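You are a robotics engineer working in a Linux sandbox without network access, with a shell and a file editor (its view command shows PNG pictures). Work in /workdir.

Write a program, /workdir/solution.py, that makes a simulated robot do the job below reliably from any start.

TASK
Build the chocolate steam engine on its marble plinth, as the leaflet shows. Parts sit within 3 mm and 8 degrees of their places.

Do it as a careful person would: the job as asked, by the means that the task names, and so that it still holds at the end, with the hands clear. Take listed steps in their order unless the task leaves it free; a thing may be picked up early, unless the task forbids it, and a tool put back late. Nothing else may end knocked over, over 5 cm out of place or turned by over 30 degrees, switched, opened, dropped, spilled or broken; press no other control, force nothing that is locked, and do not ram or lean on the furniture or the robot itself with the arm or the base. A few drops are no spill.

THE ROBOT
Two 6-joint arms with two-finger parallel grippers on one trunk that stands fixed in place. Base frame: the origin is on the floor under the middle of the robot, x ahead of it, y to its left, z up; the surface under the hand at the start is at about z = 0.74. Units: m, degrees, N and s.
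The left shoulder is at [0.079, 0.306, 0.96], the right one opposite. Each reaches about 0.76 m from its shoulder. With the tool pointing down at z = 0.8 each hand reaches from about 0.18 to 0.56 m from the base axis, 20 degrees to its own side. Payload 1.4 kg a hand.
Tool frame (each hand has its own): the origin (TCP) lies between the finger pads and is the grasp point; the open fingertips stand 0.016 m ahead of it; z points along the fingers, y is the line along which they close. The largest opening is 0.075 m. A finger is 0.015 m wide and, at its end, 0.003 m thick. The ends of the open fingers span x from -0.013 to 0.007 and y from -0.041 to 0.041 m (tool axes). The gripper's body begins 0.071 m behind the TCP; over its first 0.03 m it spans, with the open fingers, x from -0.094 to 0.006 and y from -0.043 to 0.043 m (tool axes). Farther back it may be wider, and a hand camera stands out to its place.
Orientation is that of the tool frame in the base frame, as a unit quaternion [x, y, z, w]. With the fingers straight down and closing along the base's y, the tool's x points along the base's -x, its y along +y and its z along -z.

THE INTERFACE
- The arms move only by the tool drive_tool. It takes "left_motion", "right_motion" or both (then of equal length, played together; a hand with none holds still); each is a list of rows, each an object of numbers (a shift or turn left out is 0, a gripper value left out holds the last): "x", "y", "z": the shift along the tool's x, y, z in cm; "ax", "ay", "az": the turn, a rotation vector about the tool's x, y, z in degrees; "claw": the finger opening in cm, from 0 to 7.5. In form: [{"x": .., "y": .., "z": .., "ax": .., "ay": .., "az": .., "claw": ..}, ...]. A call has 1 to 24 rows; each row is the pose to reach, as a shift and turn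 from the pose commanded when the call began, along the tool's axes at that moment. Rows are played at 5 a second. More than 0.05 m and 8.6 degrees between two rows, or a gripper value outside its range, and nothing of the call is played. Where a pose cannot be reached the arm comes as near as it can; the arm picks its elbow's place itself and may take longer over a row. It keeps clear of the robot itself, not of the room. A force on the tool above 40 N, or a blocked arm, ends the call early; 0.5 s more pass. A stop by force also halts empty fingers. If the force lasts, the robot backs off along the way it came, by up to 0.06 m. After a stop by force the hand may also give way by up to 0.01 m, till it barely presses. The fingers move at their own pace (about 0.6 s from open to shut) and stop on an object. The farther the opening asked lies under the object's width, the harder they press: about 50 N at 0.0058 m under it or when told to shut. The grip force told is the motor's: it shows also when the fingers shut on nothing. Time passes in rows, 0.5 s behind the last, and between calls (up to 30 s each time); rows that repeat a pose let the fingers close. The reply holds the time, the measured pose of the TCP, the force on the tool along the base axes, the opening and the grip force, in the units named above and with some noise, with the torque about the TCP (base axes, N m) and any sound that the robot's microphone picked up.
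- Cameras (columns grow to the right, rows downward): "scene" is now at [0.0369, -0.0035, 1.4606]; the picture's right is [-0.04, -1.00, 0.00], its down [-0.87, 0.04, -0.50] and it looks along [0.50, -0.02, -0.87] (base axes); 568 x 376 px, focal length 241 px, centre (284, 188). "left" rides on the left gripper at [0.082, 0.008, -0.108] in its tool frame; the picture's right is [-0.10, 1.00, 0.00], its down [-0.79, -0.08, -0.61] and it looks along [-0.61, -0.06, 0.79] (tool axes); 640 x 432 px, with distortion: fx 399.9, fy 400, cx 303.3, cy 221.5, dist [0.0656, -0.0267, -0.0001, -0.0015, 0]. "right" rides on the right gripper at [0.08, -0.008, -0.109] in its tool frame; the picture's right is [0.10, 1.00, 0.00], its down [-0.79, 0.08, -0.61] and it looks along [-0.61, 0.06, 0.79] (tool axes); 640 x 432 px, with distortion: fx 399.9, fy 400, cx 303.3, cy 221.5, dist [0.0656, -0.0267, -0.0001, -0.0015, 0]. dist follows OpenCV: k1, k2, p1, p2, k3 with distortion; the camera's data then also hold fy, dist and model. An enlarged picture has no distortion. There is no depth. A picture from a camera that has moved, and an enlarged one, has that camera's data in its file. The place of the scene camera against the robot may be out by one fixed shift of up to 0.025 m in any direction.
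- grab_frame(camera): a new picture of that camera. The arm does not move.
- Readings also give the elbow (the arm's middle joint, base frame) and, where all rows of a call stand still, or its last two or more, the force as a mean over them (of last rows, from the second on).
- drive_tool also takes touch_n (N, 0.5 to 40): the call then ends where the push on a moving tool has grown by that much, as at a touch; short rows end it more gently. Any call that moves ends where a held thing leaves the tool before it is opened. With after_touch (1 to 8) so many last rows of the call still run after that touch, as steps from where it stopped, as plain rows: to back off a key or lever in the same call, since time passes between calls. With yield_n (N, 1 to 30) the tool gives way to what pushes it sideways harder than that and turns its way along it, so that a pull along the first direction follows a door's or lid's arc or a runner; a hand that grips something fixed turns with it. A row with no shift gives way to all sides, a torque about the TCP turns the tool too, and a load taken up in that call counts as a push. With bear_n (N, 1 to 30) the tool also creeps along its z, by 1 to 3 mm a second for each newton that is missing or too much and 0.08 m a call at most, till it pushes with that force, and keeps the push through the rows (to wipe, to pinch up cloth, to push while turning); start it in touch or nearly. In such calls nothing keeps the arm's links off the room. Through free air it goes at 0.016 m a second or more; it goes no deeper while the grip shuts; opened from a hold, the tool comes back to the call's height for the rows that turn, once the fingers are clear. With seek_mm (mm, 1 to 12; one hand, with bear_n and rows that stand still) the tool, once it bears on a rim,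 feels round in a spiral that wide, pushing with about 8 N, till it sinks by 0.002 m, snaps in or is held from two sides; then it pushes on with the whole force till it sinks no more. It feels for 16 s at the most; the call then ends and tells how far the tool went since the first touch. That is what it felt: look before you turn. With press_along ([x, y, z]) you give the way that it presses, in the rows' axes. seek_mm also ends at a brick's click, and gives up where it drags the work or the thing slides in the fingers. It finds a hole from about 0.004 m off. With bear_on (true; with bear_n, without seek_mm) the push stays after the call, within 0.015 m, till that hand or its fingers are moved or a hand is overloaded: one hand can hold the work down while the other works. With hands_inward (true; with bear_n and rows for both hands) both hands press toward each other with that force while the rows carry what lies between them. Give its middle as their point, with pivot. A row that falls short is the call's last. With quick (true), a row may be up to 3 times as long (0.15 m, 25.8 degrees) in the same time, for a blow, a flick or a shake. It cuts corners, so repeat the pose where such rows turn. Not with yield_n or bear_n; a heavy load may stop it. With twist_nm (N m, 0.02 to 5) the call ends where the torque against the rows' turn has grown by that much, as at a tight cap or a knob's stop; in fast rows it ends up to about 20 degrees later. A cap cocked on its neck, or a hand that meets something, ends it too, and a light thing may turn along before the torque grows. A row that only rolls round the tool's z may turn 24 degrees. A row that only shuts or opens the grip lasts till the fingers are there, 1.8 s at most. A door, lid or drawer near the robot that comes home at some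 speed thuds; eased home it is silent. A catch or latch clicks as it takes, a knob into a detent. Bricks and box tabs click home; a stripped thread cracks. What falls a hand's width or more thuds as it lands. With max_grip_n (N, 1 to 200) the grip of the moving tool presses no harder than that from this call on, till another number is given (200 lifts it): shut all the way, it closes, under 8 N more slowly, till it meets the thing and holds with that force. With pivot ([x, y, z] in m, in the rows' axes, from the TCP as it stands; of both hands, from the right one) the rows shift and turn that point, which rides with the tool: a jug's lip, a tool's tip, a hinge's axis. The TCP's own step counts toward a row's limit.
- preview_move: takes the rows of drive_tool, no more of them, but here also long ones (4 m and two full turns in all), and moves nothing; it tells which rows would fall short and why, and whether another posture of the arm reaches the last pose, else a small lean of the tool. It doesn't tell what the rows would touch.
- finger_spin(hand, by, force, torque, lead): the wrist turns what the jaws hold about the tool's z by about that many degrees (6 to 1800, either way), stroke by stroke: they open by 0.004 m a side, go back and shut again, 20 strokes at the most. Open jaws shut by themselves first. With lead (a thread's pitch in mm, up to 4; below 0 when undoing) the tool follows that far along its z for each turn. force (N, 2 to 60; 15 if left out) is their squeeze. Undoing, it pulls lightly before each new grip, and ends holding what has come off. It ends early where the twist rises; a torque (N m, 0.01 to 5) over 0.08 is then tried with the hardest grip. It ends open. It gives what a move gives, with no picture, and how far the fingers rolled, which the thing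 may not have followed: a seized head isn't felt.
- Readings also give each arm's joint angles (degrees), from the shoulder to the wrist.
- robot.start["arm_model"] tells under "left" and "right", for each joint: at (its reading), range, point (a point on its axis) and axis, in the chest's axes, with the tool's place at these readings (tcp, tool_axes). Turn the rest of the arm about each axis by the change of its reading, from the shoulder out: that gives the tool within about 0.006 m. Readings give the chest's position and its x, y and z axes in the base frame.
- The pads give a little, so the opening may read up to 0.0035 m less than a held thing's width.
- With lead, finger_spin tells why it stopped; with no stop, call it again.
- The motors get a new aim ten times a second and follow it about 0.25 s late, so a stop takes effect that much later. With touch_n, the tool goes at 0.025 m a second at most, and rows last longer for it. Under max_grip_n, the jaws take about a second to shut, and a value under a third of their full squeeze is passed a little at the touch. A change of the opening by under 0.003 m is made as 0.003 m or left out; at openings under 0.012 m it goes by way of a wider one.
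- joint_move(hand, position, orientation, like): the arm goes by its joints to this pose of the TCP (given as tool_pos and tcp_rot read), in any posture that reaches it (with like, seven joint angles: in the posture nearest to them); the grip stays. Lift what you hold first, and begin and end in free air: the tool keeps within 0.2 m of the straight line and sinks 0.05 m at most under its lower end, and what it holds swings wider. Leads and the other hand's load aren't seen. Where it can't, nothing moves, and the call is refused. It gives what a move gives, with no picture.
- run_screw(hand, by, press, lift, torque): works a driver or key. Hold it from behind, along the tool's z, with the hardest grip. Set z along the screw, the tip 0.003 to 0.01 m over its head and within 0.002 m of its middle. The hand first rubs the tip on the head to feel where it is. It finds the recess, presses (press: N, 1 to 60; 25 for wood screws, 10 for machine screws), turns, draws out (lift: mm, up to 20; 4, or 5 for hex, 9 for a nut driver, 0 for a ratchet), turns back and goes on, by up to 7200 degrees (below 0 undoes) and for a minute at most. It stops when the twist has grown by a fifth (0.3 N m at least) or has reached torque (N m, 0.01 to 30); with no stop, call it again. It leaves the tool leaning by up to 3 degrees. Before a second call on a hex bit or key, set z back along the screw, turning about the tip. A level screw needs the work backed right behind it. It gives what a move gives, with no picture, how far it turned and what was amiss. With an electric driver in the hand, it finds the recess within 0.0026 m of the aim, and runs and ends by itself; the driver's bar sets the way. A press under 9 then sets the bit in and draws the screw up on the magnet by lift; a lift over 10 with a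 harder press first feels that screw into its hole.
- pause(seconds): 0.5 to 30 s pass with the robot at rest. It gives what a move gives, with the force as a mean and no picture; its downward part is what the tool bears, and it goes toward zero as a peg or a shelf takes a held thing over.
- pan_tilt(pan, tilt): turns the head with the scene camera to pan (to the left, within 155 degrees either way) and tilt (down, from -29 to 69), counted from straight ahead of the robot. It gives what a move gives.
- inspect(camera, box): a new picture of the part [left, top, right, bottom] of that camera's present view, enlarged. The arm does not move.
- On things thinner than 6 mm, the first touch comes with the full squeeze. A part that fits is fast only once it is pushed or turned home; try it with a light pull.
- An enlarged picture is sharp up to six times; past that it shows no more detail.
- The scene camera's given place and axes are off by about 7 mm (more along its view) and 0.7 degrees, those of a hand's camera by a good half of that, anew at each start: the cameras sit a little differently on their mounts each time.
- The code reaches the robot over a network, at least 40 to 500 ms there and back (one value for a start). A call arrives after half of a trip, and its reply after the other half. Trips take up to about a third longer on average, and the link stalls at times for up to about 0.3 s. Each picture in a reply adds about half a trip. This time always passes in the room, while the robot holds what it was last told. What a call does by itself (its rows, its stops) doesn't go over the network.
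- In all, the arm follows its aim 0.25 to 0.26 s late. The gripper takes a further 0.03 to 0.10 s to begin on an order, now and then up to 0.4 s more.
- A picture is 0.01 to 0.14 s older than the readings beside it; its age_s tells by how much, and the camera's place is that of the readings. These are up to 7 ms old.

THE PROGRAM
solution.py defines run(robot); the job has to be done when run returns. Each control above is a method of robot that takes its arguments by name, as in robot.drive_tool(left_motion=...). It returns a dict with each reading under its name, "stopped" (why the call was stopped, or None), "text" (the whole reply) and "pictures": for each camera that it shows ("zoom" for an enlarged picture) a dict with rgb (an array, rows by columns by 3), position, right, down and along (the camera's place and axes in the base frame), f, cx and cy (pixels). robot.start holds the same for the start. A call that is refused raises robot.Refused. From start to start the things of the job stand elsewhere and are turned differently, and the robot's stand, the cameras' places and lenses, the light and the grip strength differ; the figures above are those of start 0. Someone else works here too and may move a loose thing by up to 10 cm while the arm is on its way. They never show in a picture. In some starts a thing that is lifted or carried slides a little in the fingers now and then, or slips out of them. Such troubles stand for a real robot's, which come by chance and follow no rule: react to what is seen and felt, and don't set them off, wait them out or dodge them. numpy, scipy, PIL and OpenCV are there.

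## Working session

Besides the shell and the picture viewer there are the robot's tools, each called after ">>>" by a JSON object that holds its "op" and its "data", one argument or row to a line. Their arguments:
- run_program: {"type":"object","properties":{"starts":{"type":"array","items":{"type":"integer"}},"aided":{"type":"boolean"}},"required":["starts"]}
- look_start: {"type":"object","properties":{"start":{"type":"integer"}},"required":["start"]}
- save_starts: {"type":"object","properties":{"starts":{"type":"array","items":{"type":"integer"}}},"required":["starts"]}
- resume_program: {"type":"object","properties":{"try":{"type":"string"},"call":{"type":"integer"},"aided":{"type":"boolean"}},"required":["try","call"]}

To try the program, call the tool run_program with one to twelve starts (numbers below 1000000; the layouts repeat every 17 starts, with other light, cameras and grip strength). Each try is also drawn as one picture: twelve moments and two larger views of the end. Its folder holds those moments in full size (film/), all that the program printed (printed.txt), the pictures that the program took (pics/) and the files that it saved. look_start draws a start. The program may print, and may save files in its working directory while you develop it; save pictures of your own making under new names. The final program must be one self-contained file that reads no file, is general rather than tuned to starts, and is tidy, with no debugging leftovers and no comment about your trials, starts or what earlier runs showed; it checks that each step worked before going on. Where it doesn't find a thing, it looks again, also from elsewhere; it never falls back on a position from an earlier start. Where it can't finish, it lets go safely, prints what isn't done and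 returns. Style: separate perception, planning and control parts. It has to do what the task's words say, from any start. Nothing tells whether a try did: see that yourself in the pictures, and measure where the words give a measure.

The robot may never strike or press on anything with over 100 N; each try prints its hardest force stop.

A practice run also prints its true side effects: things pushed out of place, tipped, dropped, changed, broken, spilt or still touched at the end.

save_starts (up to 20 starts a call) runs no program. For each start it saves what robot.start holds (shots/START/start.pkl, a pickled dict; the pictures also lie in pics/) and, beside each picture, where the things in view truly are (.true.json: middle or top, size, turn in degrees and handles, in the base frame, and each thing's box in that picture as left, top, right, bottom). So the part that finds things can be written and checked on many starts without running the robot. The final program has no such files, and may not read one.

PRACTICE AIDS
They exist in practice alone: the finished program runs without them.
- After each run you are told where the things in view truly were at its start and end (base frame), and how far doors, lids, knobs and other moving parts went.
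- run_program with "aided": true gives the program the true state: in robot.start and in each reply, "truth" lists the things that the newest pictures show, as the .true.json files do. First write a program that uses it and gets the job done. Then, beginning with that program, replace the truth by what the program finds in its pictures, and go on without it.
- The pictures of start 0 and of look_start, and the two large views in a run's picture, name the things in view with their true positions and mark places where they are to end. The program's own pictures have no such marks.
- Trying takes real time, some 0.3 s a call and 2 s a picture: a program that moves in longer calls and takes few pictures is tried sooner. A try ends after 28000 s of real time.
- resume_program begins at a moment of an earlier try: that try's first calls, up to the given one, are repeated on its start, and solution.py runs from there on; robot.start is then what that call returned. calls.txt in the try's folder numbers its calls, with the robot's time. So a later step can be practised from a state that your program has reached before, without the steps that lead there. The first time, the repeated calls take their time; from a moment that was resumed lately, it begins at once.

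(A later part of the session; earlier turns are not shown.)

```bash
cd /workdir && cat src/60_grasping.py
```

```text
# ======================================================================================
# Planning: grasps, and chains of them from where a part lies to its seat
# ======================================================================================

HOVER, LIFT, MOST_DROP = 45 * MM, 35 * MM, 6 * MM
SPARE_TO_TAKE, SPARE_TO_LEAVE = 10 * MM, 5 * MM
WIDEST, PAD = 75 * MM, 8 * MM * Z
PAD_DEPTHS = (13, 0.6), (9, 0.2), (4, 0.0), (-2, 0.0)  # where the pads press, in mm ahead of the TCP, and the cost
REGRASP_COST, FAILURE_COST, BLIND_COST = 4.0, 3.0, 3.5
TO_CAMERA = nominal_mount("left")[:3, 3] * (1, 0, 1)
LINE_OF_SIGHT = np.column_stack([np.linspace(0.2, 0.85, 14)[:, None] * TO_CAMERA, np.zeros(14)])


def clearance(poses, balls, bodies, far, table=True):
    """For each pose, the least distance (at most far) of the balls that ride on it from the bodies and the table."""
    points = apply(poses, balls[:, :3])
    room = np.minimum(points[..., 2] - TABLE_Z - balls[:, 3] if table else np.full(points.shape[:-1], far), far)
    limit = np.broadcast_to(far + balls[:, 3], room.shape).ravel()
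    flat = points.reshape(-1, 3)
    low, high = flat.min(0) - limit.max(), flat.max(0) + limit.max()
    for body in bodies:
        corners = body.corners
        if (corners.max(0) > low).all() and (corners.min(0) < high).all():
            distance = body.shape.distance(apply(inv(body.pose), flat), limit)
            room = np.minimum(room, distance.reshape(room.shape) - balls[:, 3])
    return room.min(-1)


def part_balls(shape):
    points = shape.surface_points(max(5 * MM, shape.radius / 9))
    return np.column_stack([points, np.zeros(len(points))])


def way_out(tools):
    """The direction in which open fingers come to a part and leave it."""
    return unit(Z - tools[..., :3, 2])


def moved(T, by):
    return shift(by) @ T


def drawn_back(tools, distance):
    return moved(tools, distance * way_out(tools))


@dataclass(eq=False)
class Grasp:
    """The tool's pose in the part's frame; risk is the cost of its coming off if that pose is missed.

    askew is how the part turns, in the tool frame, as the fingers close.
    """
    tool: np.ndarray
    width: float
    cost: float = 0.0
    risk: float = 0.0
    askew: np.ndarray = field(default_factory=lambda: np.eye(4))
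    spare: float = SPARE_TO_TAKE

    @property
    def opening(self):
        return min(self.width + self.spare, WIDEST)


def overlap(shape, point, axis, width, tools):
    """By how much each of these tool poses may be missed before a pad is off the face that it is to press."""
    ways = turns_about(Y, 24)[:, :3, 2].T
    pad = np.array([(x, 0, z) for z, *ends in FINGER[:5, :3] for x in ends]) * MM
    margins = []
    for side in BOTH:
        contact = point + side * axis * width / 2
        apart = {p: np.maximum(p.low - contact, contact - p.high).max(initial=0) for p in shape.pieces}
        pieces = [p for p in apart if apart[p] < min(apart.values()) + 8 * MM]
        heights = [side * (piece.corners - contact) @ axis for piece in pieces]
        face = np.vstack([piece.corners[height > -0.7 * MM] for piece, height in zip(pieces, heights)])
        margins.append((pad @ ways).max(0) - (apply(inv(tools), face) @ ways).min(1))
    return np.min(margins, (0, 2))


@functools.cache
def grasps_of(kind, step):
    """All ways, step apart, to pinch a part so that only the pads touch it."""
    grasps = []
    for point, axis, width, cost in kind.pinches:
        point, width, across = np.array(point) * MM, width * MM, unit(np.cross(axis, Z if abs(axis[2]) < 0.7 else Y))
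        square = np.stack([across, axis, np.cross(across, axis)], 1)
        around = rot(np.arange(0, 2 * np.pi - 1e-6, step)[:, None] * axis) @ square
        for depth, shallow in PAD_DEPTHS:
            tools = pose(around, point) @ shift(np.array([0.3 * (13 - depth) - 1, 0, -depth]) * MM)
            tools = tools[clearance(tools, hand_balls(width), [Body(np.eye(4), kind.shape)], 1 * MM, False) > -0.8 * MM]
            if len(tools):
                risks = 3 * np.maximum(1 - overlap(kind.shape, point, axis, width, tools) / (12 * MM), 0) ** 2
                grasps += [Grasp(tool, width, cost + shallow, risk) for tool, risk in zip(tools, risks)]
    return grasps


def heights_above_table(tools, openings):
    """A quick estimate of how high the fingertips, and the hand's body with its camera, are."""
    up, height = tools[..., 2, :3], tools[..., 2, 3] - TABLE_Z
    tips = np.array([(3.5, 0, 15.5), (-6, 0, 13), (-18, 0, 0), (6, 0, 12)]) * MM
    bulk = np.array([(x, s * y, z) for x, y, z in ((-95, 45, -62), (6, 45, -62), (98, 18, -110)) for s in BOTH]) * MM
    return height + (up @ tips.T).min(-1) - np.abs(up[..., 1]) * openings / 2, height + (up @ bulk.T).min(-1)


def stakes(T):
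    """How much more a failed grasp counts where the part might be pushed out of reach."""
    out = min(np.linalg.norm((T[:3, 3] - base)[:2]) for base in ARM_BASE.values())
    return np.interp(out, (0.56, 0.68), (1, 6))


def hazard(risks, bulk_heights, room):
    """What may spoil the taking of a part: little overlap, the camera close to the table, the arm at its limits."""
    return risks + 1.5 * np.maximum(1 - bulk_heights / (12 * MM), 0) ** 2 + np.maximum(1 - room / (10 * DEG), 0) ** 2


def reaching_grasps(T, kind, models, most=400):
    """For a part at the edge of reach: the best pinches in fine steps, which may also come at it askew."""
    grasps = grasps_of(kind, 3 * DEG)
    turns = np.array([(a, 0, b) for a in range(-30, 31, 10) for b in range(-30, 31, 10) if np.hypot(a, b) < 33]) * DEG
    askew, angles = shift(PAD) @ pose(rot(turns)) @ shift(-PAD), np.linalg.norm(turns, axis=1)
    square = T @ kind.symmetries[:, None] @ np.array([g.tool for g in grasps])
    outward = np.max([square[..., :3, 2] @ unit((T[:3, 3] - base) * (1, 1, 0)) for base in ARM_BASE.values()], 0)
    s, g = np.nonzero((square[..., 2, 2] < -0.1) & (outward > 0.3))
    tools = square[s, g, None] @ askew
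    widths, costs, risks = np.array([(grasp.width, grasp.cost, grasp.risk) for grasp in grasps]).T[..., None]
    spares, risks = SPARE_TO_TAKE + 0.7 * np.minimum(widths, 40 * MM) * angles, risks + (angles / (25 * DEG)) ** 2
    tips, bulk = heights_above_table(tools, (widths + spares)[g])
    k, a = np.nonzero((tips > 1 * MM) & (bulk > 1 * MM))
    room = np.max([m.joints(tools[k, a], 1)[1] for m in models], 0)
    best = np.full(spares.shape, np.inf)
    np.minimum.at(best, (g[k], a), np.where(room > 2 * DEG, hazard(risks[g[k], a], bulk[k, a], room), np.inf))
    chosen = np.argsort(stakes(T) * best + costs, axis=None)[:min(most, np.isfinite(best).sum())]
    return [Grasp(grasps[k].tool, grasps[k].width, grasps[k].cost, risks[k, a], askew[a], spares[k, a])
            for k, a in zip(*np.unravel_index(chosen, best.shape))]


def crowding(room, wanted, least):
    return np.where(room > least, ((wanted - room) / (2.5 * MM)) ** 2, np.inf)


class Station:
    """A pose at which the part is taken or left, with the cost of each arm, grasp and symmetry there.

    The costs begin as low estimates; check works out the real ones of those that matter.
    """

    def __init__(self, planner, T, fee=0.0, seat=None, source=False):
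        self.planner, self.pose, self.fee, self.seat, self.source = planner, T, fee, seat, source
        self.frames = planner.taking if source else planner.holding
        self.openings = planner.openings if source else planner.widths + SPARE_TO_LEAVE
        self.least_height = -0.5 * MM if source or seat else -MOST_DROP
        self.cost = np.full((len(SIDES), len(self.frames), len(planner.kind.symmetries)), np.inf, np.float32)
        self.checked = np.zeros(self.cost.shape, bool)
        g, s = np.nonzero(self.frames[:, :3, 2] @ (T @ planner.kind.symmetries)[:, 2, :3].T < -0.15)
        high = np.minimum(*heights_above_table(self.tools(g, s), self.openings[g])) > self.least_height - 1 * MM
        g, s = g[high], s[high]
        tools = self.tools(g, s)
        for arm, model in enumerate(planner.models):
            q, room = inverse(model.side, moved(tools, -model.state[model.SHIFT]))
            fine = (room > -8 * DEG) & (np.abs(q[:, 4]) < 75 * DEG)
            self.cost[arm, g[fine], s[fine]] = 0.9 * self.posture_costs(g, tools, q, room + 8 * DEG)[fine]
        self.best, self.batch = self.cost.min(-1), 12

    def tools(self, g, s):
        return self.pose @ self.planner.kind.symmetries[s] @ self.frames[g]

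    def posture_costs(self, g, tools, q, room):
        """Upright hands with room at all joints work best; over a seat the camera should see well what matters."""
        tilt = np.arccos(np.clip(-tools[:, 2, 2], -1, 1))
        cost = (tilt / (45 * DEG)) ** 2 + (q[:, 4] / (55 * DEG)) ** 4 + 2 * np.maximum(1 - room / (15 * DEG), 0) ** 2
        if self.source:
            bulk = heights_above_table(tools, self.openings[g])[1]
            return cost + stakes(self.pose) * hazard(self.planner.risks[g], bulk, room)
        if self.seat:
            low_camera = np.maximum(1 - tools[:, 2, :3] @ unit(TO_CAMERA) / 0.55, 0)
            uncentred = np.cross(tools[:, :3, 1], self.pose[:3, :3] @ self.seat.tight)
            return cost + 4.5 * low_camera ** 2 + 8 * np.sum(uncentred ** 2, 1)
        return cost

    def check(self, arm, priority):
        """Work out the real costs of the most promising unchecked choices of that arm."""
        order = np.where(self.checked[arm], np.inf, self.cost[arm] + priority[:, None])
        self.batch = min(2 * self.batch, 200)
        chosen = np.argsort(order, axis=None)[:self.batch]
        g, s = np.unravel_index(chosen[np.isfinite(order.ravel()[chosen])], order.shape)
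        self.cost[arm, g, s] = np.maximum(self.real_costs(arm, g, self.tools(g, s)), self.cost[arm, g, s])
        self.checked[arm, g, s], self.best = True, self.cost.min(-1)

    def real_costs(self, arm, g, tools):
        """What it costs that arm to come to these tool poses with these grasps, and to go away again."""
        planner, way = self.planner, way_out(tools)
        sweep = np.stack([moved(tools, by) for by in (0 * way, 0.2 * HOVER * way, 0.5 * HOVER * way, HOVER * way,
                                                      0.4 * LIFT * Z, LIFT * Z)])
        q, room = planner.models[arm].joints(sweep[[0, 3, 5]], 1)
        cost = self.posture_costs(g, tools, q[0], room.min(0)) + FAILURE_COST * planner.failures_near(arm, tools) ** 2
        sight = clearance(tools, LINE_OF_SIGHT, planner.obstacles, 6 * MM, False)
        cost += BLIND_COST * np.minimum(1 - sight / (6 * MM), 1)
        cost[(room.min(0) < 2 * DEG) | (np.abs(q[..., 4]).max(0) > 70 * DEG)] = np.inf
        sizes = np.round(np.column_stack([planner.widths[g], self.openings[g]]), 3)
        for width, opening in np.unique(sizes[np.isfinite(cost)], axis=0):
            these = np.flatnonzero((sizes == (width, opening)).all(1))
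            shut, apart = hand_balls(width), hand_balls(opening)
            for poses, balls, bodies, wanted, least in (
                    (sweep[:1], apart, planner.boards, 3 * MM, self.least_height),
                    (sweep[[0, 4, 5]], shut, planner.obstacles, 5 * MM, planner.least_room),
                    (sweep[:4], apart, [Body(self.pose, planner.kind.shape)], 1.5 * MM, -0.6 * MM),
                    (sweep[:4], apart, planner.obstacles, 3 * MM, -2.5 * MM if self.seat else 0)):
                these = these[np.isfinite(cost[these])]
                if len(these):
                    room = clearance(poses[:, these], balls, bodies, wanted, bodies is planner.boards).min(0)
                    cost[these] += crowding(room, wanted, least)
        return cost

    def choice(self, arm, g):
        """The best symmetry for that arm and grasp."""
        return int(self.cost[arm, g].argmin())


@dataclass(eq=False)
class Transfer:
    """One carry of a part: the arm, its grasp, the tool's pose to take it, and the part's pose where it is left."""
    side: str
    grasp: Grasp
    symmetry: np.ndarray
    goal: np.ndarray
    seat: Seat
    cost: float
    taking_cost: float

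    def taking(self, thing):
        return thing.pose @ self.symmetry @ self.grasp.tool @ self.grasp.askew

    def grip(self, thing, tool):
        """The part's pose in the tool frame once the fingers, closing at that pose, have squared and centred it."""
        planned = self.symmetry @ self.grasp.tool
        found = inv(tool) @ thing.pose @ planned
        squared = shift(PAD) @ pose(turn_between(found[:3, 1], Y)) @ shift(-PAD) @ found
        return moved(squared, -squared[1, 3] * Y) @ inv(planned)


class TransferPlanner:
    """Finds the cheapest chain of carries, by way of free places on the table, and gives the first of them."""

    def __init__(self, scene, models, thing, seats, failures=(), favoured=None, regrasps=0):
        self.scene, self.models, self.thing, self.kind, self.seats = scene, models, thing, thing.kind, seats
        self.boards = [t for t in scene.things if t.kind is BOARD]
        self.obstacles = [t for t in scene.without(thing) if t.kind is not BOARD] + scene.bounds
        self.failures, self.regrasp_cost, self.least_room = failures, REGRASP_COST * (1 + regrasps), -0.3 * MM
        self.arm_fee = np.array([[0.0 if favoured in (None, side) else 0.4] for side in SIDES])
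        corners = thing.corners
        self.sunk = max((floor_height(corners, self.boards) - corners[:, 2]).max(), 0) * Z

    def failures_near(self, arm, tools):
        """How often this arm has failed at nearly each of these poses."""
        gaps = [pose_gap(tools, T) for side, T in self.failures if side == SIDES[arm]]
        return sum((distance < 8 * MM) & (angle < 20 * DEG) for distance, angle in gaps)

    def _use(self, grasps):
        self.grasps = grasps
        self.holding = np.array([g.tool for g in grasps])
        self.taking = np.array([g.tool @ g.askew for g in grasps])
        self.widths, self.openings = np.transpose([(g.width, g.opening) for g in grasps])
        self.fees, self.risks = np.transpose([(g.cost, g.risk) for g in grasps])

    def _source(self):
        return Station(self, moved(self.thing.pose, self.sunk), source=True)

    def _seat_stations(self):
        return [Station(self, moved(self.scene.seat_pose(seat), height * MM * Z), (height / 5) ** 2, seat)
                for seat in self.seats for height in (0, *seat.slides)]

    def _table_stations(self, rests):
        """For each pose of rest and each region of the table, the place with the most room round the part."""
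        balls = part_balls(self.kind.shape)
        boards, others = self.boards, self.obstacles
        x, y = np.meshgrid(np.linspace(0.29, 0.62, 12), np.linspace(-0.5, 0.5, 36))
        places = np.stack([x, y, 0 * x + TABLE_Z], -1).reshape(6, 6, 3, 4, 3).swapaxes(1, 2).reshape(18, 24, 3)
        places[..., 2] = floor_height(places, boards)
        stations = []
        for rest in rests:
            poses = moved(rest, places)
            outline = apply(poses, self.kind.shape.centre + 1.3 * (balls[::3, :3] - self.kind.shape.centre))
            flat = (floor_height(outline, boards) == places[..., 2:]).all(-1) & (outline[..., 0].min(-1) > 0.23)
            room = np.zeros(flat.shape)
            room[flat] = clearance(poses[flat], balls[::3], others, 50 * MM, False)
            fees = 2 * (1 - room / (50 * MM)) ** 2 + 0.5 * (places[..., 2] > TABLE_Z) + 2 * (rest[2, 2] < 0.9)
            fees[room < 15 * MM] = np.inf
            stations += [Station(self, poses[region, k], fees[region, k] + self.regrasp_cost)
                         for region, k in enumerate(fees.argmin(1)) if np.isfinite(fees[region, k])]
        return stations

    def _cheapest(self, start, stations, direct):
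        """The cheapest chain by the present costs, as (station, arm, grasp, cost of the rest of the chain by grasp)."""
        best = np.array([station.best for station in stations])
        fees = np.array([station.fee for station in stations])[:, None, None]
        final = np.array([direct or station.seat is not None for station in stations])
        leaving = [np.where(final[:, None, None], best + fees, np.inf)]
        for _ in range(0 if final.all() else 3):
            onward = (best + self.fees + self.risks + leaving[-1].min(0)).min((1, 2), keepdims=True)
            leaving.append(best + fees + np.where(final[:, None, None], 0, onward))
        chain, here, taking = [], None, start + self.arm_fee
        for options in reversed(leaving):
            total = taking + self.fees + options
            k, arm, g = np.unravel_index(total.argmin(), total.shape)
            chain.append((here, stations[k], arm, g, total[k, arm, g], (self.fees + options[k])[arm],
                          (self.fees + taking)[arm]))
            here, taking = stations[k], best[k] + self.risks
            if final[k]:
                break
        return chain

    def _solve(self, source, start, stations, direct=False, most=np.inf):
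        """The first carry of the cheapest chain, which ends at a seat or, if direct, at any of the stations."""
        for _ in range(300):
            chain = self._cheapest(source.best if source else start, stations, direct)
            if not chain[0][4] < most:
                return None
            unchecked = [(station, arm, priority) for origin, goal, arm, g, _, after, before in chain
                         for station, priority in ((origin or source, after), (goal, before))
                         if station and not station.checked[arm, g, station.choice(arm, g)]]
            if not unchecked:
                _, goal, arm, g, cost = chain[0][:5]
                symmetries = self.kind.symmetries
                return Transfer(SIDES[arm], self.grasps[g], symmetries[source.choice(arm, g) if source else 0],
                                goal.pose @ symmetries[goal.choice(arm, g)], goal.seat, float(cost),
                                float(source.best[arm, g]) if source else 0.0)
            for station, arm, priority in unchecked:
                station.check(arm, priority)
        return None

    def allows(self, transfer):
        """Whether the part, as it lies now, can still be taken as that carry has it."""
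        self._use([transfer.grasp])
        tool = moved(transfer.taking(self.thing), self.sunk)
        return self._source().real_costs(SIDES.index(transfer.side), [0], tool[None])[0] < transfer.cost + 1

    def plan(self, in_hand=None):
        """The first carry, or None. in_hand is the (side, grasp) that already holds the part.

        A part in the hand that has no way to a seat is to be left on the table.
        """
        self.least_room = -1.5 * MM if in_hand else -0.3 * MM
        rests = list(self.kind.rests(self.kind.downs, 30 * DEG))
        stages = [(15, [], REGRASP_COST + 2), (15, rests[:1], 12), (5, rests[:1], 40), (15, rests, np.inf)]
        plans = []
        for step, rests, good_enough in stages:
            grasps = grasps_of(self.kind, step * DEG)
            if in_hand:
                grasps = [in_hand[1]] + grasps
            elif good_enough > 12 and stakes(self.thing.pose) > 1:
                grasps = grasps + reaching_grasps(moved(self.thing.pose, self.sunk), self.kind, self.models)
            self._use(grasps)
            source = None if in_hand else self._source()
            start = np.full((len(SIDES), len(grasps)), np.inf)
            if in_hand:
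                start[SIDES.index(in_hand[0]), 0] = 0
            stations = self._seat_stations() + (self._table_stations(np.concatenate(rests)) if rests else [])
            plans += filter(None, [self._solve(source, start, stations)])
            if plans and min(p.cost for p in plans) < good_enough:
                break
        if in_hand and not plans:
            return self._solve(None, start, stations, direct=True)
        return min(plans, key=lambda p: p.cost, default=None)

    def seating_cost(self, most):
        """The cost, but no more than most, of putting the part into its seat with the best of all grasps."""
        self._use(grasps_of(self.kind, 15 * DEG))
        transfer = self._solve(None, np.zeros((len(SIDES), len(self.grasps))), self._seat_stations(), most=most)
        return transfer.cost if transfer else most

    def plan_slide(self, poses, fees):
        """The best way to take hold of the thing and slide it to one of these poses, or None."""
        grasps = grasps_of(self.kind, (5 if self.thing.seat else 15) * DEG)
        self._use(grasps + [replace(g, cost=g.cost + 2, spare=SPARE_TO_LEAVE) for g in grasps if self.thing.seat])
        return self._solve(self._source(), None, [Station(self, T, fee) for T, fee in zip(poses, fees)], direct=True)
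```

```bash
cd /workdir && cat src/40_catalogue.py; cat exp/dbg.py; cat exp/few.py; cat tmp/probe.py
```

```text
# ======================================================================================
# Catalogue: the parts, where the leaflet puts them, and the hand
# (lengths in mm; x runs from the engine's front to its rear, z is up)
# ======================================================================================

TABLE_Z = 0.74
BOTH = (-1, 1)


def peg(x, foot, top, radius):
    return turned([(foot, radius), (top - 1.6, radius), (top, radius - 1.6)], CREAM, (x, 0, 0), n=16)


def mirrored(side, a, b):
    return sorted((side * a, side * b))


def walls(length, width, thickness, heights, material, middle=0.0):
    x, y = length / 2, width / 2
    ends = [block(np.add(middle, mirrored(s, x - thickness, x)), (-y, y), heights, material) for s in BOTH]
    return ends + [block(span(middle, length), mirrored(s, y - thickness, y), heights, material) for s in BOTH]


def plinth_shape():
    pieces = [block(span(0, 250), span(0, 109.8), (0, 17.8), WHITE),
              block((108.8, 118.1), span(0, 59.3), (26, 40), RED)]
    pieces += [block(span(30.17 * (k - 3.5), 11.4), span(0, 80), (17.8, 20.8), MILK) for k in range(8)]
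    pieces += [block(span(0, 236.2), span(22.6 * s, 7.4), (20.8, 24.9), DARK) for s in BOTH]
    for x in (slot + 8.4 * s for slot in AXLES for s in BOTH):
        outline = [(17.8, x - 3.15), (43.2, x - 3.15), (46.9, x), (43.2, x + 3.15), (17.8, x + 3.15)]
        pieces.append(prism(outline, span(0, 34.5), 1, DARK))
    for x in PILLARS:
        pieces += [block(span(x, 15.7), span(0, 27.7), (17.8, 61), DARK), peg(x, 61, 69, 4.3)]
    return Shape(pieces)


def wheelset_shape():
    pieces = [turned([(-18.8, 4.3), (18.8, 4.3)], DARK, axis=1, n=16)]
    for s in BOTH:
        pieces += [turned([(18.8 * s, 17), (25.2 * s, 17)], RED, axis=1, n=32),
                   turned([(25.2 * s, 4.9), (25.6 * s, 4.9)], GOLD, axis=1, n=12)]
    return Shape(pieces, Y)


def footplate_shape():
    pads = [((-67.7, -40.5), span(0, 22.3)), ((-20.4, 6.8), span(0, 22.3)), ((26.4, 37), (8, 19.65)),
            ((37, 59.4), span(0, 39.3)), ((71, 95.1), span(0, 45.3))]
    pieces = [block((-98.8, 101), span(0, 54), (0, 8.9), DARK), block((-101.1, -98.8), span(0, 54), (0, 8.9), RED),
              peg(-89.6, 8.9, 18, 3.7)]
    return Shape(pieces + [block(x, y, (8.9, 15.1), CREAM, bevel=1.5) for x, y in pads])


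def boiler_shape():
    axis = dict(at=(0, 0, 26.3), axis=0, n=32)
    pieces = [turned([(-46, 19.7), (-44.8, 20.95), (44.8, 20.95), (46, 19.7)], MILK, **axis),
              turned([(-46.9, 16.9), (-45, 16.9)], DARK, **axis), *walls(83.5, 30.8, 3.5, (0, 11.5), MILK, -0.55)]
    pieces += [turned([(x - 1.55, 21.25), (x + 1.55, 21.25)], GOLD, **axis) for x in (-18, 12.2, 41.3)]
    for x in BOILER_PEGS:
        pieces += [turned([(40, 9.5), (48, 9.5)], MILK, (x, 0, 0), n=16), peg(x, 48, 57, 3.7)]
    return Shape(pieces)


def cab_shape():
    pieces = walls(42.2, 48.2, 3.75, (0, 29.9), RED) + walls(42.2, 48.2, 3.75, (47.3, 56), RED)
    for s, t in itertools.product(BOTH, BOTH):
        pieces += [block(mirrored(s, 17.35, 21.1), mirrored(t, 14.4, 24.1), (29.9, 47.3), RED),
                   block(mirrored(s, 12.4, 21.1), mirrored(t, 20.35, 24.1), (29.9, 47.3), RED)]
    return Shape(pieces)


def bunker_shape():
    return Shape(walls(32.1, 53.1, 3.25, (0, 24), MILK) + [block(span(0, 31), span(0, 52), (7, 13), MILK),
                                                             block(span(0, 31), span(0, 2.4), (13, 19.4), MILK)])


def roof_shape():
    arch = [(-27, 5.8), (27, 5.8), (27, 11), (15.3, 15.8), (0, 17.9), (-15.3, 15.8), (-27, 11)]
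    return Shape([prism(arch, span(0, 48), 0, CREAM), block(span(0, 33), span(0, 38.8), (0, 5.8), CREAM)])


def leaflet_shape():
    return Shape([prism([(0, 0), (267, 154), (267, 157), (0, 3)], span(0, 432), 1, WHITE)])


def turns_about(axis, count):
    return pose(rot(np.arange(count)[:, None] * 2 * np.pi / count * axis))


@dataclass(eq=False)
class Kind:
    """A sort of part. A pinch is (point, closing axis, width, cost).

    It can be put down with any of downs pointing down, and may also come to lie with one of perches so.
    """
    name: str
    shape: Shape
    symmetries: np.ndarray
    downs: list
    pinches: list
    grip_n: float = 10
    weight_n: float = 0.1
    enough_support: float = 0.6
    perches: tuple = ()

    def nearest_twin(self, T, other):
        """Of the poses in which the part looks as it does at T, the one that is turned least from the other."""
        twins, axis = T @ self.symmetries, self.shape.spin_axis
        twin = twins[pose_gap(twins, other)[1].argmin()]
        if axis is None:
            return twin
        return pose(turn_between(other[:3, :3] @ axis, twin[:3, :3] @ axis) @ other[:3, :3], twin[:3, 3])

    def misfit(self, T, goal):
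        """How far the part's middle at T is from where it is at the goal, and how far it is visibly turned."""
        offset = apply(T, self.shape.centre) - apply(goal, self.shape.centre)
        return offset, pose_gap(self.nearest_twin(T, goal), goal)[1]

    def all_ways_down(self):
        """Directions all round, no two of which are close or, by the part's symmetry, alike."""
        ways = [*self.downs]
        for way in unit(np.array([w for w in itertools.product(range(-4, 5), repeat=3) if any(w)], float)):
            if (self.symmetries[:, :3, :3] @ way @ unit(np.array(ways)).T).max() < np.cos(20 * DEG):
                ways.append(way)
        return ways

    def rests(self, downs, step):
        """For each way down, its poses of rest over the origin of a level floor, at distinct headings a step apart."""
        for down in downs:
            R = turn_between(down, -Z)
            middle = R @ self.shape.centre
            rest = pose(R, [-middle[0], -middle[1], -(self.shape.corners @ R[2]).min()])
            keeps_level = np.sum(self.symmetries[:, :3, :3] @ R[2] @ R[2] > 0.999)
            yield pose(rot(np.arange(0, 2 * np.pi / keeps_level - 1e-6, step)[:, None] * Z)) @ rest


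def both_ways(pinches):
    return [(point, s * axis, width, cost) for point, axis, width, cost in pinches for s in BOTH]


def round_peg(point, width, cost):
    return [(point, axis, width, cost) for axis in turns_about(Z, 12)[:6, :3, 1]]


def box_pinches(length, width, heights):
    """Across the middle of a box at these (height, cost), and near its upper corners."""
    top = max(heights)[0] + 2
    return ([((0, 0, z), axis, size, cost) for axis, size in ((X, length), (Y, width)) for z, cost in heights]
            + [((s * (length / 2 - 6), 0, top), Y, width, 2) for s in BOTH]
            + [((0, s * (width / 2 - 6), top), X, length, 2) for s in BOTH])


def round_kind(name, profiles, material, downs, pinches, slants=(), grip_n=8):
    """A turned part. A pinch is (height, width, cost); slants are the angles from upright at which it may perch."""
    shape = Shape([turned(profile, material) for profile in profiles], Z)
    length = shape.high[2] / MM
    pinches = [((0, 0, height), Y, width, cost) for height, width, cost in pinches]
    pinches += both_ways([((0, 0, length / 2), Z, length, 3)])
    perches = [rot(slant * DEG * Y) @ -Z for slant in slants]
    return Kind(name, shape, turns_about(Z, 24), downs, pinches, grip_n, perches=perches)


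AXLES, PILLARS, BOILER_PEGS = (-56.2, -8.1, 56.2), (-32.3, 26), (-32.5, -2.35, 26.85)
ONCE, TWICE = turns_about(Z, 1), turns_about(Z, 2)
LEAFLET = Kind("leaflet", leaflet_shape(), ONCE, [-Z], [], enough_support=0.3)
BOARD = Kind("board", Shape([block(span(0, 270), span(0, 250), (0, 6), WHITE)]), TWICE, [-Z], [])
PLINTH = Kind("plinth", plinth_shape(), ONCE, [-Z], both_ways(
    [((x, 0, 54), axis, width, 0) for x in PILLARS for axis, width in ((X, 15.7), (Y, 27.7))]), 40)
WHEELSET = Kind("wheelset", wheelset_shape(), (TWICE[:, None] @ turns_about(Y, 24)).reshape(-1, 4, 4), [-Z, Y],
                [((0, 0, 0), Y, 51.2, 0), ((0, 21.8, 0), X, 34, 1), ((0, 0, 0), X, 8.4, 1)])
FOOTPLATE = Kind("footplate", footplate_shape(), ONCE, [-Z, Z, Y, -Y], both_ways(
    [((2 + x, 0, 6), Y, 54, (x / 18) ** 2) for x in (0, -15, 15, -30, 30, -60, 60)]
    + [((-6.8, 0, z), X, 27.2, 3) for z in (12.6, 13.6)] + [((0, 0, 12.6), Y, 22.3, 4)]), 25, 1.4)
BOILER = Kind("boiler", boiler_shape(), ONCE, [-Z, X, -X, (0, 1, -0.26), (0, -1, -0.26)], both_ways(
    [((x, 0, 26.3), Y, 42, (x / 14) ** 2) for x in (0, -12, 12, -28, 28)]
    + [((0, 0, 26.3), rot(a * DEG * X) @ Y, 42, (a / 20) ** 2) for a in (-30, -15, 15, 30)]
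    + [((-17.4, 2.4 * s, 22.2), rot(-60 * s * DEG * X) @ Y, 51.4, 3) for s in BOTH]
    + [((-2.3, 0, 28.4), Z, 56.9, 4)] + round_peg((-2.3, 0, 53), 7.3, 4)), 25, 0.9,
    perches=[rot(s * roll * DEG * X) @ Z for s in BOTH for roll in (51, 69, 87)])
CAB = Kind("cab", cab_shape(), TWICE, [-Z, Z, X, Y], box_pinches(42.2, 48.2, [(10, 0.5), (26, 0), (50, 0.5)])
           + [((s * 11, 22.2, 52), t * Y, 3.8, 4) for s in BOTH for t in BOTH]
           + [((19.2, s * 14, 52), t * X, 3.8, 4) for s in BOTH for t in BOTH], 12, 0.3)
BUNKER = Kind("bunker", bunker_shape(), TWICE, [-Z, Z, X, Y], box_pinches(32.1, 53.1, [(12, 0), (18, 0.3)]), 12, 0.2)
ROOF = Kind("roof", roof_shape(), TWICE, [-Z, Z, X],
            [((0, y, z), X, 48, (y / 12) ** 2) for y, z in ((0, 12.5), (-12, 12), (12, 12), (-20, 11), (20, 11))]
            + [((x, 0, 9), Y, 54, 1 + (x / 14) ** 2) for x in (0, -18, 18)], 12, 0.25)
FUNNEL = round_kind("funnel", [[(0, 8.9), (22, 8.9)], [(22, 8.9), (31.5, 12.65), (37.1, 13.05)]], DARK,
                    [-Z, Z, (1, 0, -0.125)], [(33, 25.8, 0), (12, 17.8, 0)])
STEAM_DOME = round_kind("steam dome", [[(0, 11.5), (12.75, 11.5), (18.1, 9.5), (20.65, 6.3), (22, 1.8)]], GOLD,
                        [-Z, X], [(8, 23, 0), (11, 23, 1)], (110, 141, 165))
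SAND_DOME = round_kind("sand dome", [[(0, 9), (13.1, 9), (17, 5.1)]], CREAM, [-Z, Z, X],
                       [(8, 18, 0), (11, 18, 1)], (135,))
LAMP = round_kind("lamp", [[(0, 8), (15.8, 8), (21, 4.05)]], YELLOW, [-Z, Z, X], [(10, 16, 0), (13.5, 16, 0.7)], (127,))
TRUFFLE = round_kind("truffle", [[(0, 8.3), (2, 9.9), (15.5, 9.9), (21, 7.6), (22.7, 5.5), (24, 2.4)]], DARK, [-Z, X],
                     [(12, 20, 0), (16, 20, 0.3)], (113, 141, 180), 2)


@dataclass(eq=False)
class Seat:
    """Where a part goes on its carrier, and how far above that it first meets what guides it.

    slides are heights from which it may go home by itself where the fingers have no room; play is its room sideways;
    tight is an axis along which it fits so closely that the fingers should centre it.
    """
    kind: Kind
    carrier: Kind
    place: tuple
    entry: float
    slides: tuple = ()
    play: float = 1.2
    tight: tuple = (0, 0, 0)


STEPS = [[Seat(WHEELSET, PLINTH, (x, 0, 42), 20, tight=(0, 1, 0)) for x in AXLES],
         [Seat(FOOTPLATE, PLINTH, (-4.1, 0, 61), 8)],
         [Seat(BOILER, FOOTPLATE, (-29.85, 0, 8.9), 6.5)],
         [Seat(BUNKER, FOOTPLATE, (83.1, 0, 8.9), 6.5), Seat(CAB, FOOTPLATE, (43, 0, 8.9), 6.5)],
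         [Seat(LAMP, FOOTPLATE, (-89.6, 0, 8.9), 9.1, (4, 7))]
         + [Seat(kind, BOILER, (x, 0, 48), 9, (5,)) for kind, x in zip((FUNNEL, STEAM_DOME, SAND_DOME), BOILER_PEGS)],
         [Seat(TRUFFLE, BUNKER, (0, 12.3 * s, 13), 11, (3, 6, 9, 12, 15), 3) for s in BOTH],
         [Seat(ROOF, CAB, (0, 0, 50.2), 6)]]
SEATS = [seat for step in STEPS for seat in step]
FIXTURES = [PLINTH, LEAFLET, BOARD, BOARD]
PARTS = sorted((seat.kind for seat in SEATS), key=lambda kind: -kind.shape.radius)


@dataclass(eq=False)
class Thing(Body):
    """A body of a known kind; seat is where it sits on the engine, if it does."""
    kind: Kind = None
    seat: Seat = None

    def at(self, T, spread=None):
        return Thing(T, self.shape, spread, self.kind)


# Sections of a finger across the tool's z: z, least and greatest x, inner and outer face from the pad
FINGER = np.array([(16, -1, 4.4, 0, 2.9), (13, -6.9, 6, 0, 2.7), (0, -18.3, 6, 0, 5), (-10, -26.4, 6, 0.4, 6.7),
                   (-16, -31.4, 6, 0.7, 8.4), (-22, -36.1, 6, 0.9, 11.1), (-35, -52.4, 6, 2.8, 16.5),
                   (-46, -94, 6, 3, 26), (-62, -94, 6, 3.5, 28)])
CAMERA_MOUNTS = {"left": ((80, 7.8, -108.5), (-0.098, 0.995, 0), (-0.609, -0.0595, 0.791)),
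                 "right": ((80, -7.8, -109.5), (0.098, 0.995, 0), (-0.609, 0.0595, 0.791))}


def camera_pose(position, right, along):
    along = unit(along)
    down = unit(np.cross(along, right))
    return pose(np.stack([np.cross(down, along), down, along], 1), position)


def nominal_mount(side):
    position, right, along = CAMERA_MOUNTS[side]
    return camera_pose(np.array(position) * MM, right, along)


def finger_shapes(gap):
    """The tips, and the roots with the palm, of the two fingers at that opening (in m), in the tool frame."""
    tips, roots = [], [block((-95, 8), span(0, 140), (-85, -58), GREY)]
    for s in BOTH:
        rings = [rectangle((x0, x1), mirrored(s, gap / MM / 2 + inner, gap / MM / 2 + outer), z)
                 for z, x0, x1, inner, outer in FINGER]
        for k in range(len(rings) - 1):
            (tips if k < 6 else roots).append(Piece(rings[k:k + 2], GREY))
    return Shape(tips), Shape(roots)


def hand_balls(gap):
    """Balls (x, y, z, radius) that fill the hand at that opening (in m), with some spare away from the fingertips."""
    balls = []
    for z in (14.6, 12, 8, 4, 0, -5, -10, -16, -24, -35, -48):
        x0, x1, inner, outer = [np.interp(-z, -FINGER[:, 0], column) for column in FINGER.T[1:]]
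        radius = (outer - inner) / 2
        for x in np.linspace(x0 + radius, x1 - radius, int((x1 - x0) / max(4.5, 1.6 * radius)) + 1):
            balls += [(x, s * (gap / MM / 2 + inner + radius), z, radius) for s in BOTH]
    half = max(34, gap / MM / 2 + 20)
    balls += [(x, y, -73, 16) for x in np.linspace(-84, -5, 5) for y in np.linspace(-half, half, 6)]
    balls += [(-44, 0, z, 34) for z in (-105, -130, -155)] + [(-44, 0, -185, 50)]
    balls += [(x, 0, -122, 9) for x in (0, 18, 36, 54, 70)]
    for side in SIDES:
        corners = np.array(list(itertools.product(BOTH, BOTH, BOTH))) * 7 - 13 * Z
        balls += [(*corner, 7) for corner in apply(nominal_mount(side), corners * MM) / MM]
    return np.array(balls) * MM


TRUNK = Body(np.eye(4), Shape([block((-300, 175), span(0, 850), (500, 900), GREY)]
                              + [turned([(900, 70), (1030, 70)], GREY, (60, y, 0), n=12) for y in (-300, 300)]
                              + [turned([(900, 60), (1500, 60)], GREY, n=12)]))
# ---- development add-on: logging and overlays
import time, pickle, traceback
_T0=time.process_time(); _LOG=open('log.txt','w'); _REC=open('looks.pkl','wb'); _N=[0]; _B=[None]; _CALLS=[0]
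np.set_printoptions(precision=1,suppress=True,linewidth=200)
_U=np.r_[[1e3]*3,[1/DEG]*3]
def log(*a):
    print(f'[{_CALLS[0]:4d}]',*[' '.join(str(x).split()).replace('[ ','[').replace(' ]',']') for x in a],file=_LOG,flush=True)
def dump_things(things): return [(t.kind.name,t.pose,SEATS.index(t.seat) if t.seat else None,t.spread) for t in things]
def dump_held(a): return a.held and (a.held.kind.name,a.held.pose,a.held_width)
def dump_state(b): return dict(things=dump_things(b.scene.things),arms={s:(a.model.state.copy(),a.model.covariance.copy(),a.model.mount,a.model.last_q,a.tint,a.q,a.gap,dump_held(a)) for s,a in b.arms.items()},head=b.watcher.head.camera and b.watcher.head.camera.pose,failures=list(b.failures),active=b.active and b.active.side)
def wrap(cls,name):
    def deco(f):
        old=getattr(cls,name); setattr(cls,name,lambda *a,**k:f(old,*a,**k))
    return deco
def record(view,**k):
    _N[0]+=1; cv2.imwrite(f'look{_N[0]:03d}.jpg',np.clip(view.raw+.5,0,255).astype(np.uint8)[...,::-1],[cv2.IMWRITE_JPEG_QUALITY,96,cv2.IMWRITE_JPEG_SAMPLING_FACTOR,cv2.IMWRITE_JPEG_SAMPLING_FACTOR_444])
    pickle.dump(dict(n=_N[0],f=view.f,centre=view.middle+.5,tint=view.table_colour[:2],prior=view.prior,camera=view.camera.pose,things=dump_things(_B[0].scene.things),**k),_REC); _REC.flush()
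@wrap(View,'__init__')
def _(old,self,rgb,*a): old(self,rgb,*a); self.raw=rgb; self.prior=(self.camera.pose,self.camera.spread)
@wrap(Builder,'__init__')
def _(old,self,robot): old(self,robot); _B[0]=self
@wrap(Rig,'call')
def _(old,self,control,**k):
    _CALLS[0]+=1; r=old(self,control,**k)
    if r.get('stopped') or 'as far as' in r.get('text',''): log('STOP',r.get('stopped'),[l for l in r['text'].split('\n') if 'as far' in l])
    for l in r.get('text','').split('\n'):
        if 'sound' in l.lower() or 'heard' in l.lower(): log('SOUND',l)
    return r
@wrap(Trouble,'__init__')
def _(old,self,*a): old(self,*a); a and log('TROUBLE',*a)
_lh=locate_held; _lb=locate_body; _H=[None]
def locate_body(*a,**k): r=_lb(*a,**k); _H[0]=(round(r[0],2),r[1]); return r
@wrap(Watcher,'look')
def _(old,self,arm,*a,**k):
    before=arm.tool; g=dump_held(arm); T=dump_things(self.scene.things); view,fit=old(self,arm,*a,**k)
    record(view,before=T,held0=g,held=dump_held(arm),gap=arm.gap,mount=arm.model.mount,side=arm.side,q=arm.q)
    d=pose_step(inv(before)@arm.tool)*_U
    s=' '.join(f'{t.kind.name[:4]}:{fit.support(t)[0]:.2f}/{fit.support(t)[1]}' for t in fit.edges if fit.support(t)[1]>25 and fit.support(t)[0]<.55) if fit else 'NO FIT'
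    h=f'held {_H[0][0]:.2f}/{_H[0][1]} {pose_step(arm.held.pose@inv(g[1]))*_U}' if arm.held and g else ''
    log(f' look{_N[0]} d={np.linalg.norm(d[:3]):.1f}mm {np.linalg.norm(d[3:]):.1f}deg sup {fit.overall_support(fit.edges)[0] if fit else 0:.2f}',s,h); return view,fit
@wrap(Head,'view')
def _(old,self): v=old(self); self.last=v; return v
@wrap(Watcher,'survey')
def _(old,self,*a):
    old(self,*a); record(self.head.last); log(f'SURVEY{_N[0]} missing',[k.name for k in self.scene.missing(FIXTURES+PARTS)])
@wrap(Watcher,'measure_hand')
def _(old,self,arm): r=old(self,arm); log('mount',r,pose_step(inv(nominal_mount(arm.side))@arm.model.mount)*_U); return r
def _F(a): return np.array(a._read("ft_force")).round()
@wrap(Arm,'settle')
def _(old,self,goal,across,up,point=PAD,*a,**k):
    n=_CALLS[0]; m0=self.miss(goal,point); r=old(self,goal,across,up,point,*a,**k); m=self.miss(goal,point)
    if _CALLS[0]>n: log(f'settle {r} n={_CALLS[0]-n} to {m[0]*1e3} {m[1]/DEG:.1f}')
    return r
@wrap(Arm,'travel')
def _(old,self,goal,*a,**k):
    old(self,goal,*a,**k); m=self.miss(self.model.tool(goal)); log(f'travel {self.side[0]} q={(goal/DEG).round().astype(int)} miss {m[0]*1e3} {m[1]/DEG:.1f}')
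def tstr(T):
    ax=T[:3,2]; return f'({T[0,3]*1e3:.0f},{T[1,3]*1e3:.0f},{T[2,3]*1e3:.0f}) {np.arccos(np.clip(abs(ax[2]),0,1))/DEG:.0f}{"v" if ax[2]<0 else "^"} yaw{np.arctan2(T[1,0],T[0,0])/DEG:.0f}'
@wrap(TransferPlanner,'plan')
def _(old,self,in_hand=None):
    t0=time.process_time(); p=old(self,in_hand)
    log(f'PLAN {self.kind.name} {"in hand" if in_hand else tstr(self.thing.pose)} ->',p and f'{p.side[0]} cost {p.cost:.1f}/{p.taking_cost:.0f} w{p.grasp.width*1e3:.0f} {"seat%d"%SEATS.index(p.seat) if p.seat else "table"} {tstr(p.goal@p.grasp.tool)}'+('' if in_hand else f' from {tstr(p.taking(self.thing))}'),f'{time.process_time()-t0:.0f}s'); return p
@wrap(Arm,'close')
def _(old,self,f): T=self.tool; old(self,f); log(f'CLOSE gap {self.gap*1e3:.1f} F {self._read("grasp_force")} moved {pose_step(inv(T)@self.tool)[:3]*1e3}')
@wrap(Arm,'line')
def _(old,self,goal,*a,**k):
    old(self,goal,*a,**k); m=self.miss(goal); log(f'line miss {m[0]*1e3} {m[1]/DEG:.1f} F={_F(self)}')
@wrap(Arm,'bear')
def _(old,self,load):
    T=self.tool; old(self,load)
    if load<0 or pose_gap(T,self.tool)[0]>1*MM: log(f'PRESS {load} went {(self.tool-T)[:3,3]*1e3} F={_F(self)}')
@wrap(Scene,'relocate_engine')
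def _(old,self,v): r=old(self,v); log(f'ENGINE moved {r*1e3:.1f}'); return r
@wrap(Scene,'forget_unseen')
def _(old,self,v): T=list(self.things); old(self,v); log('FORGOT',[t.kind.name for t in T if t not in self.things])
@wrap(Watcher,'identify')
def _(old,self,arm,t):
    T=t.pose; n=_N[0]; old(self,arm,t); o,a=t.kind.misfit(t.pose,T); log(f'identified {t.kind.name} {o*1e3} {a/DEG:.1f} views {_N[0]-n}')
@wrap(Builder,'lower')
def _(old,self,arm,goal,entry):
    r=old(self,arm,goal,entry); o,a=arm.held.kind.misfit(arm.tool@arm.held.pose,goal()); log(f'LOWERED {r} {self.scene.first(PLINTH).pose[:3,:3].T@o*1e3} {a/DEG:.1f}'); return r
_js=judge_seating
def judge_seating(view,scene,t,seat):
    r=_js(view,scene,t,seat); place=scene.seat_pose(seat)
    if r[0]<1: log('  verdict',t.kind.name,r[0],_H[0],r[1] is not None and _B[0].scene.first(PLINTH).pose[:3,:3].T@t.kind.misfit(r[1],place)[0]*1e3,r[1] is not None and round(t.kind.misfit(r[1],place)[1]/DEG))
    return r
@wrap(Builder,'straighten')
def _(old,self,t):
    P=self.scene.first(PLINTH).pose[:3,:3].T; log('STRAIGHTEN',t.kind.name,P@self.scene.drift(t)*1e3,round(self.scene.aside(t)*1e3,1)); old(self,t); log('STRAIGHTENED',t.kind.name,P@self.scene.drift(t)*1e3,round(self.scene.aside(t)*1e3,1))
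@wrap(TransferPlanner,'plan_slide')
def _(old,self,*a): p=old(self,*a); log('SLIDE',self.kind.name,p and f'{p.side} cost {p.cost:.1f} w{p.grasp.width*1e3:.0f} {tstr(p.taking(self.thing))}'); return p
@wrap(Watcher,'sits')
def _(old,self,arm,t,seat):
    try: return old(self,arm,t,seat)
    finally: o,a=t.kind.misfit(t.pose,self.scene.seat_pose(seat)); log(f'SEATED {t.seat is not None} {t.kind.name} {self.scene.first(PLINTH).pose[:3,:3].T@o*1e3} {a/DEG:.1f}')
@wrap(Watcher,'inspect_engine')
def _(old,self,arm): log('INSPECT'); old(self,arm)
@wrap(Builder,'advance')
def _(old,self):
    pickle.dump(dump_state(self),open(f'state{_CALLS[0]:04d}.pkl','wb')); old(self)
_bs=better_site
def better_site(scene,models):
    t0=time.process_time(); p=_bs(scene,models); P=scene.first(PLINTH).pose
    log('SITE',p and f'{p.side} cost {p.cost:.1f} w{p.grasp.width*1e3:.0f} {(p.goal-P)[:2,3]*1e3} {pose_step(inv(P)@p.goal)[5]/DEG:.0f}',f'{time.process_time()-t0:.0f}s'); return p
_ds=dragging_stroke
def dragging_stroke(model,thing,others):
    r=_ds(model,thing,others); log('STROKE',thing.kind.name,tstr(thing.pose),f'r {np.linalg.norm((thing.centre-ARM_BASE[model.side]-model.state[model.SHIFT])[:2])*1e3:.0f}',r and f'{tstr(r[0])} tip {(apply(r[0],FINGERTIP)-thing.centre)*1e3} q {model.joints(r[0])[0]/DEG} pull {r[1]*1e3}'); return r
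_wd=way_down
def way_down(tool,balls,obstacles,lowest):
    r=_wd(tool,balls,obstacles,lowest)
    if r[1]>lowest+7*MM: log('NARROW',r[0]*1e3,round(r[1]*1e3),round(lowest*1e3))
    return r
@wrap(Watcher,'look_at_engine')
def _(old,self,arm,f):
    r=old(self,arm,f)
    if r[1]<100: log('  engine edges',r[1])
    return r
_run=run
def run(robot):
    try: _run(robot)
    except BaseException: traceback.print_exc(); log('CRASH',traceback.format_exc())
    sc=_B[0].scene; log('DRIFTS',*[f'{t.kind.name[:3]} {sc.aside(t)*1e3:.1f}' for t in filter(None,map(sc.occupant,SEATS))])
    log('END open',[s.kind.name for s in SEATS if not _B[0].scene.occupant(s)],f'cpu {time.process_time()-_T0:.0f}')
def _guard(old,self,*a):
    try: return old(self,*a)
    except Trouble: raise
    except Exception: log('CRASH',traceback.format_exc()); raise
wrap(Builder,'advance')(_guard); wrap(Builder,'recover')(_guard)
@wrap(Scene,'fence')
def _(old,self,v): old(self,v); log('FENCE',[np.abs(b.corners[:,1]).min().round(2) for b in self.bounds[1:]])
MOST_TROUBLES = 12
import cv2, numpy as np
class P:
    def __init__(s,robot,side='left'): s.robot=robot; s.side=side; s.pics=[]
    def go(s,claw,n=2,row={},**k):
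        s.r=s.robot.drive_tool(**{s.side+'_motion':[dict(row,claw=claw/10)]*n},**k); return s.rd()
    def rd(s): return f'{s.r[s.side+"_finger_gap"]*1e3:.1f}/{s.r[s.side+"_grasp_force"]}'
    def pause(s,t): s.r=s.robot.pause(seconds=t); return s.rd()
    def width(s):
        p=s.robot.inspect(camera=s.side,box=[250,140,380,228])['pictures']['zoom']['rgb']; p=cv2.resize(p,(260,176)); s.pics.append(p[...,::-1])
        d=(p[45:65].astype(int).sum(2)<200); return f'w{d.sum(1).mean():.0f}'
    def turn(s,a):
        n=int(abs(a)/8)+1; s.robot.drive_tool(**{s.side+'_motion':[{'az':a*(k+1)/n} for k in range(n)]})
    def save(s):
        q=s.pics[:20]; q+= [0*q[0]]*(-len(q)%5); cv2.imwrite('m.png',np.vstack([np.hstack(q[i:i+5]) for i in range(0,len(q),5)]))
```

```bash
cd /workdir && ls exp tmp | head -120 | tr '\n' ' '; cat L.sh; cat exp/resume*.py 2>/dev/null | head -60; head -c 600 shots/0/pics/*scene*.true.json 2>/dev/null || ls shots/0
```

```text
exp: common.py creep.py dbg.py dragtest.py e1.py e2.py e3.py e4.py e5.py e6.py e7.py few.py  tmp: b.png c.png col.pkl div.pkl e.py fit_bunker.png fit_cab.png fit_funnel.png fit_lamp.png fit_roof.png fit_sand.png fit_steam.png fit_truffle.png fit_wheelset.png foot.py lib_old.py o0 o0.txt o1 o1.txt o2 p1.pkl p2.pkl probe.py rec.pkl solution_dbg_030.py t.py t2.py u.py L () 
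{ 
    awk -F'[][]' -v a=$2 -v b=$3 '$2+0>=a && $2+0<=b' runs/$1/log.txt | cut -c1-140 | grep -E "${4:-look|LOWER|SEAT|PLAN|CLOSE}";
    echo
}
{"time_s": 0.0, "things": [{"name": "marble track plinth", "centre": [0.492, -0.061, 0.774], "size": [0.25, 0.11, 0.069], "yaw": -99.0, "tilt": 0, "foot_top_z": [0.74, 0.809], "box": [253, 159, 329, 195]}, {"name": "chocolate wheelset", "centre": [0.56, 0.29, 0.763], "size": [0.034, 0.051, 0.034], "yaw": -113.0, "tilt": 0, "foot_top_z": [0.746, 0.78], "box": [182, 152, 198, 169]}, {"name": "chocolate wheelset", "centre": [0.287, 0.057, 0.757], "size": [0.034, 0.051, 0.034], "yaw": -167.0, "tilt": 0, "foot_top_z": [0.74, 0.774], "box": [246, 226, 265, 241]}, {"name": "chocolate wheelset", "cent
```

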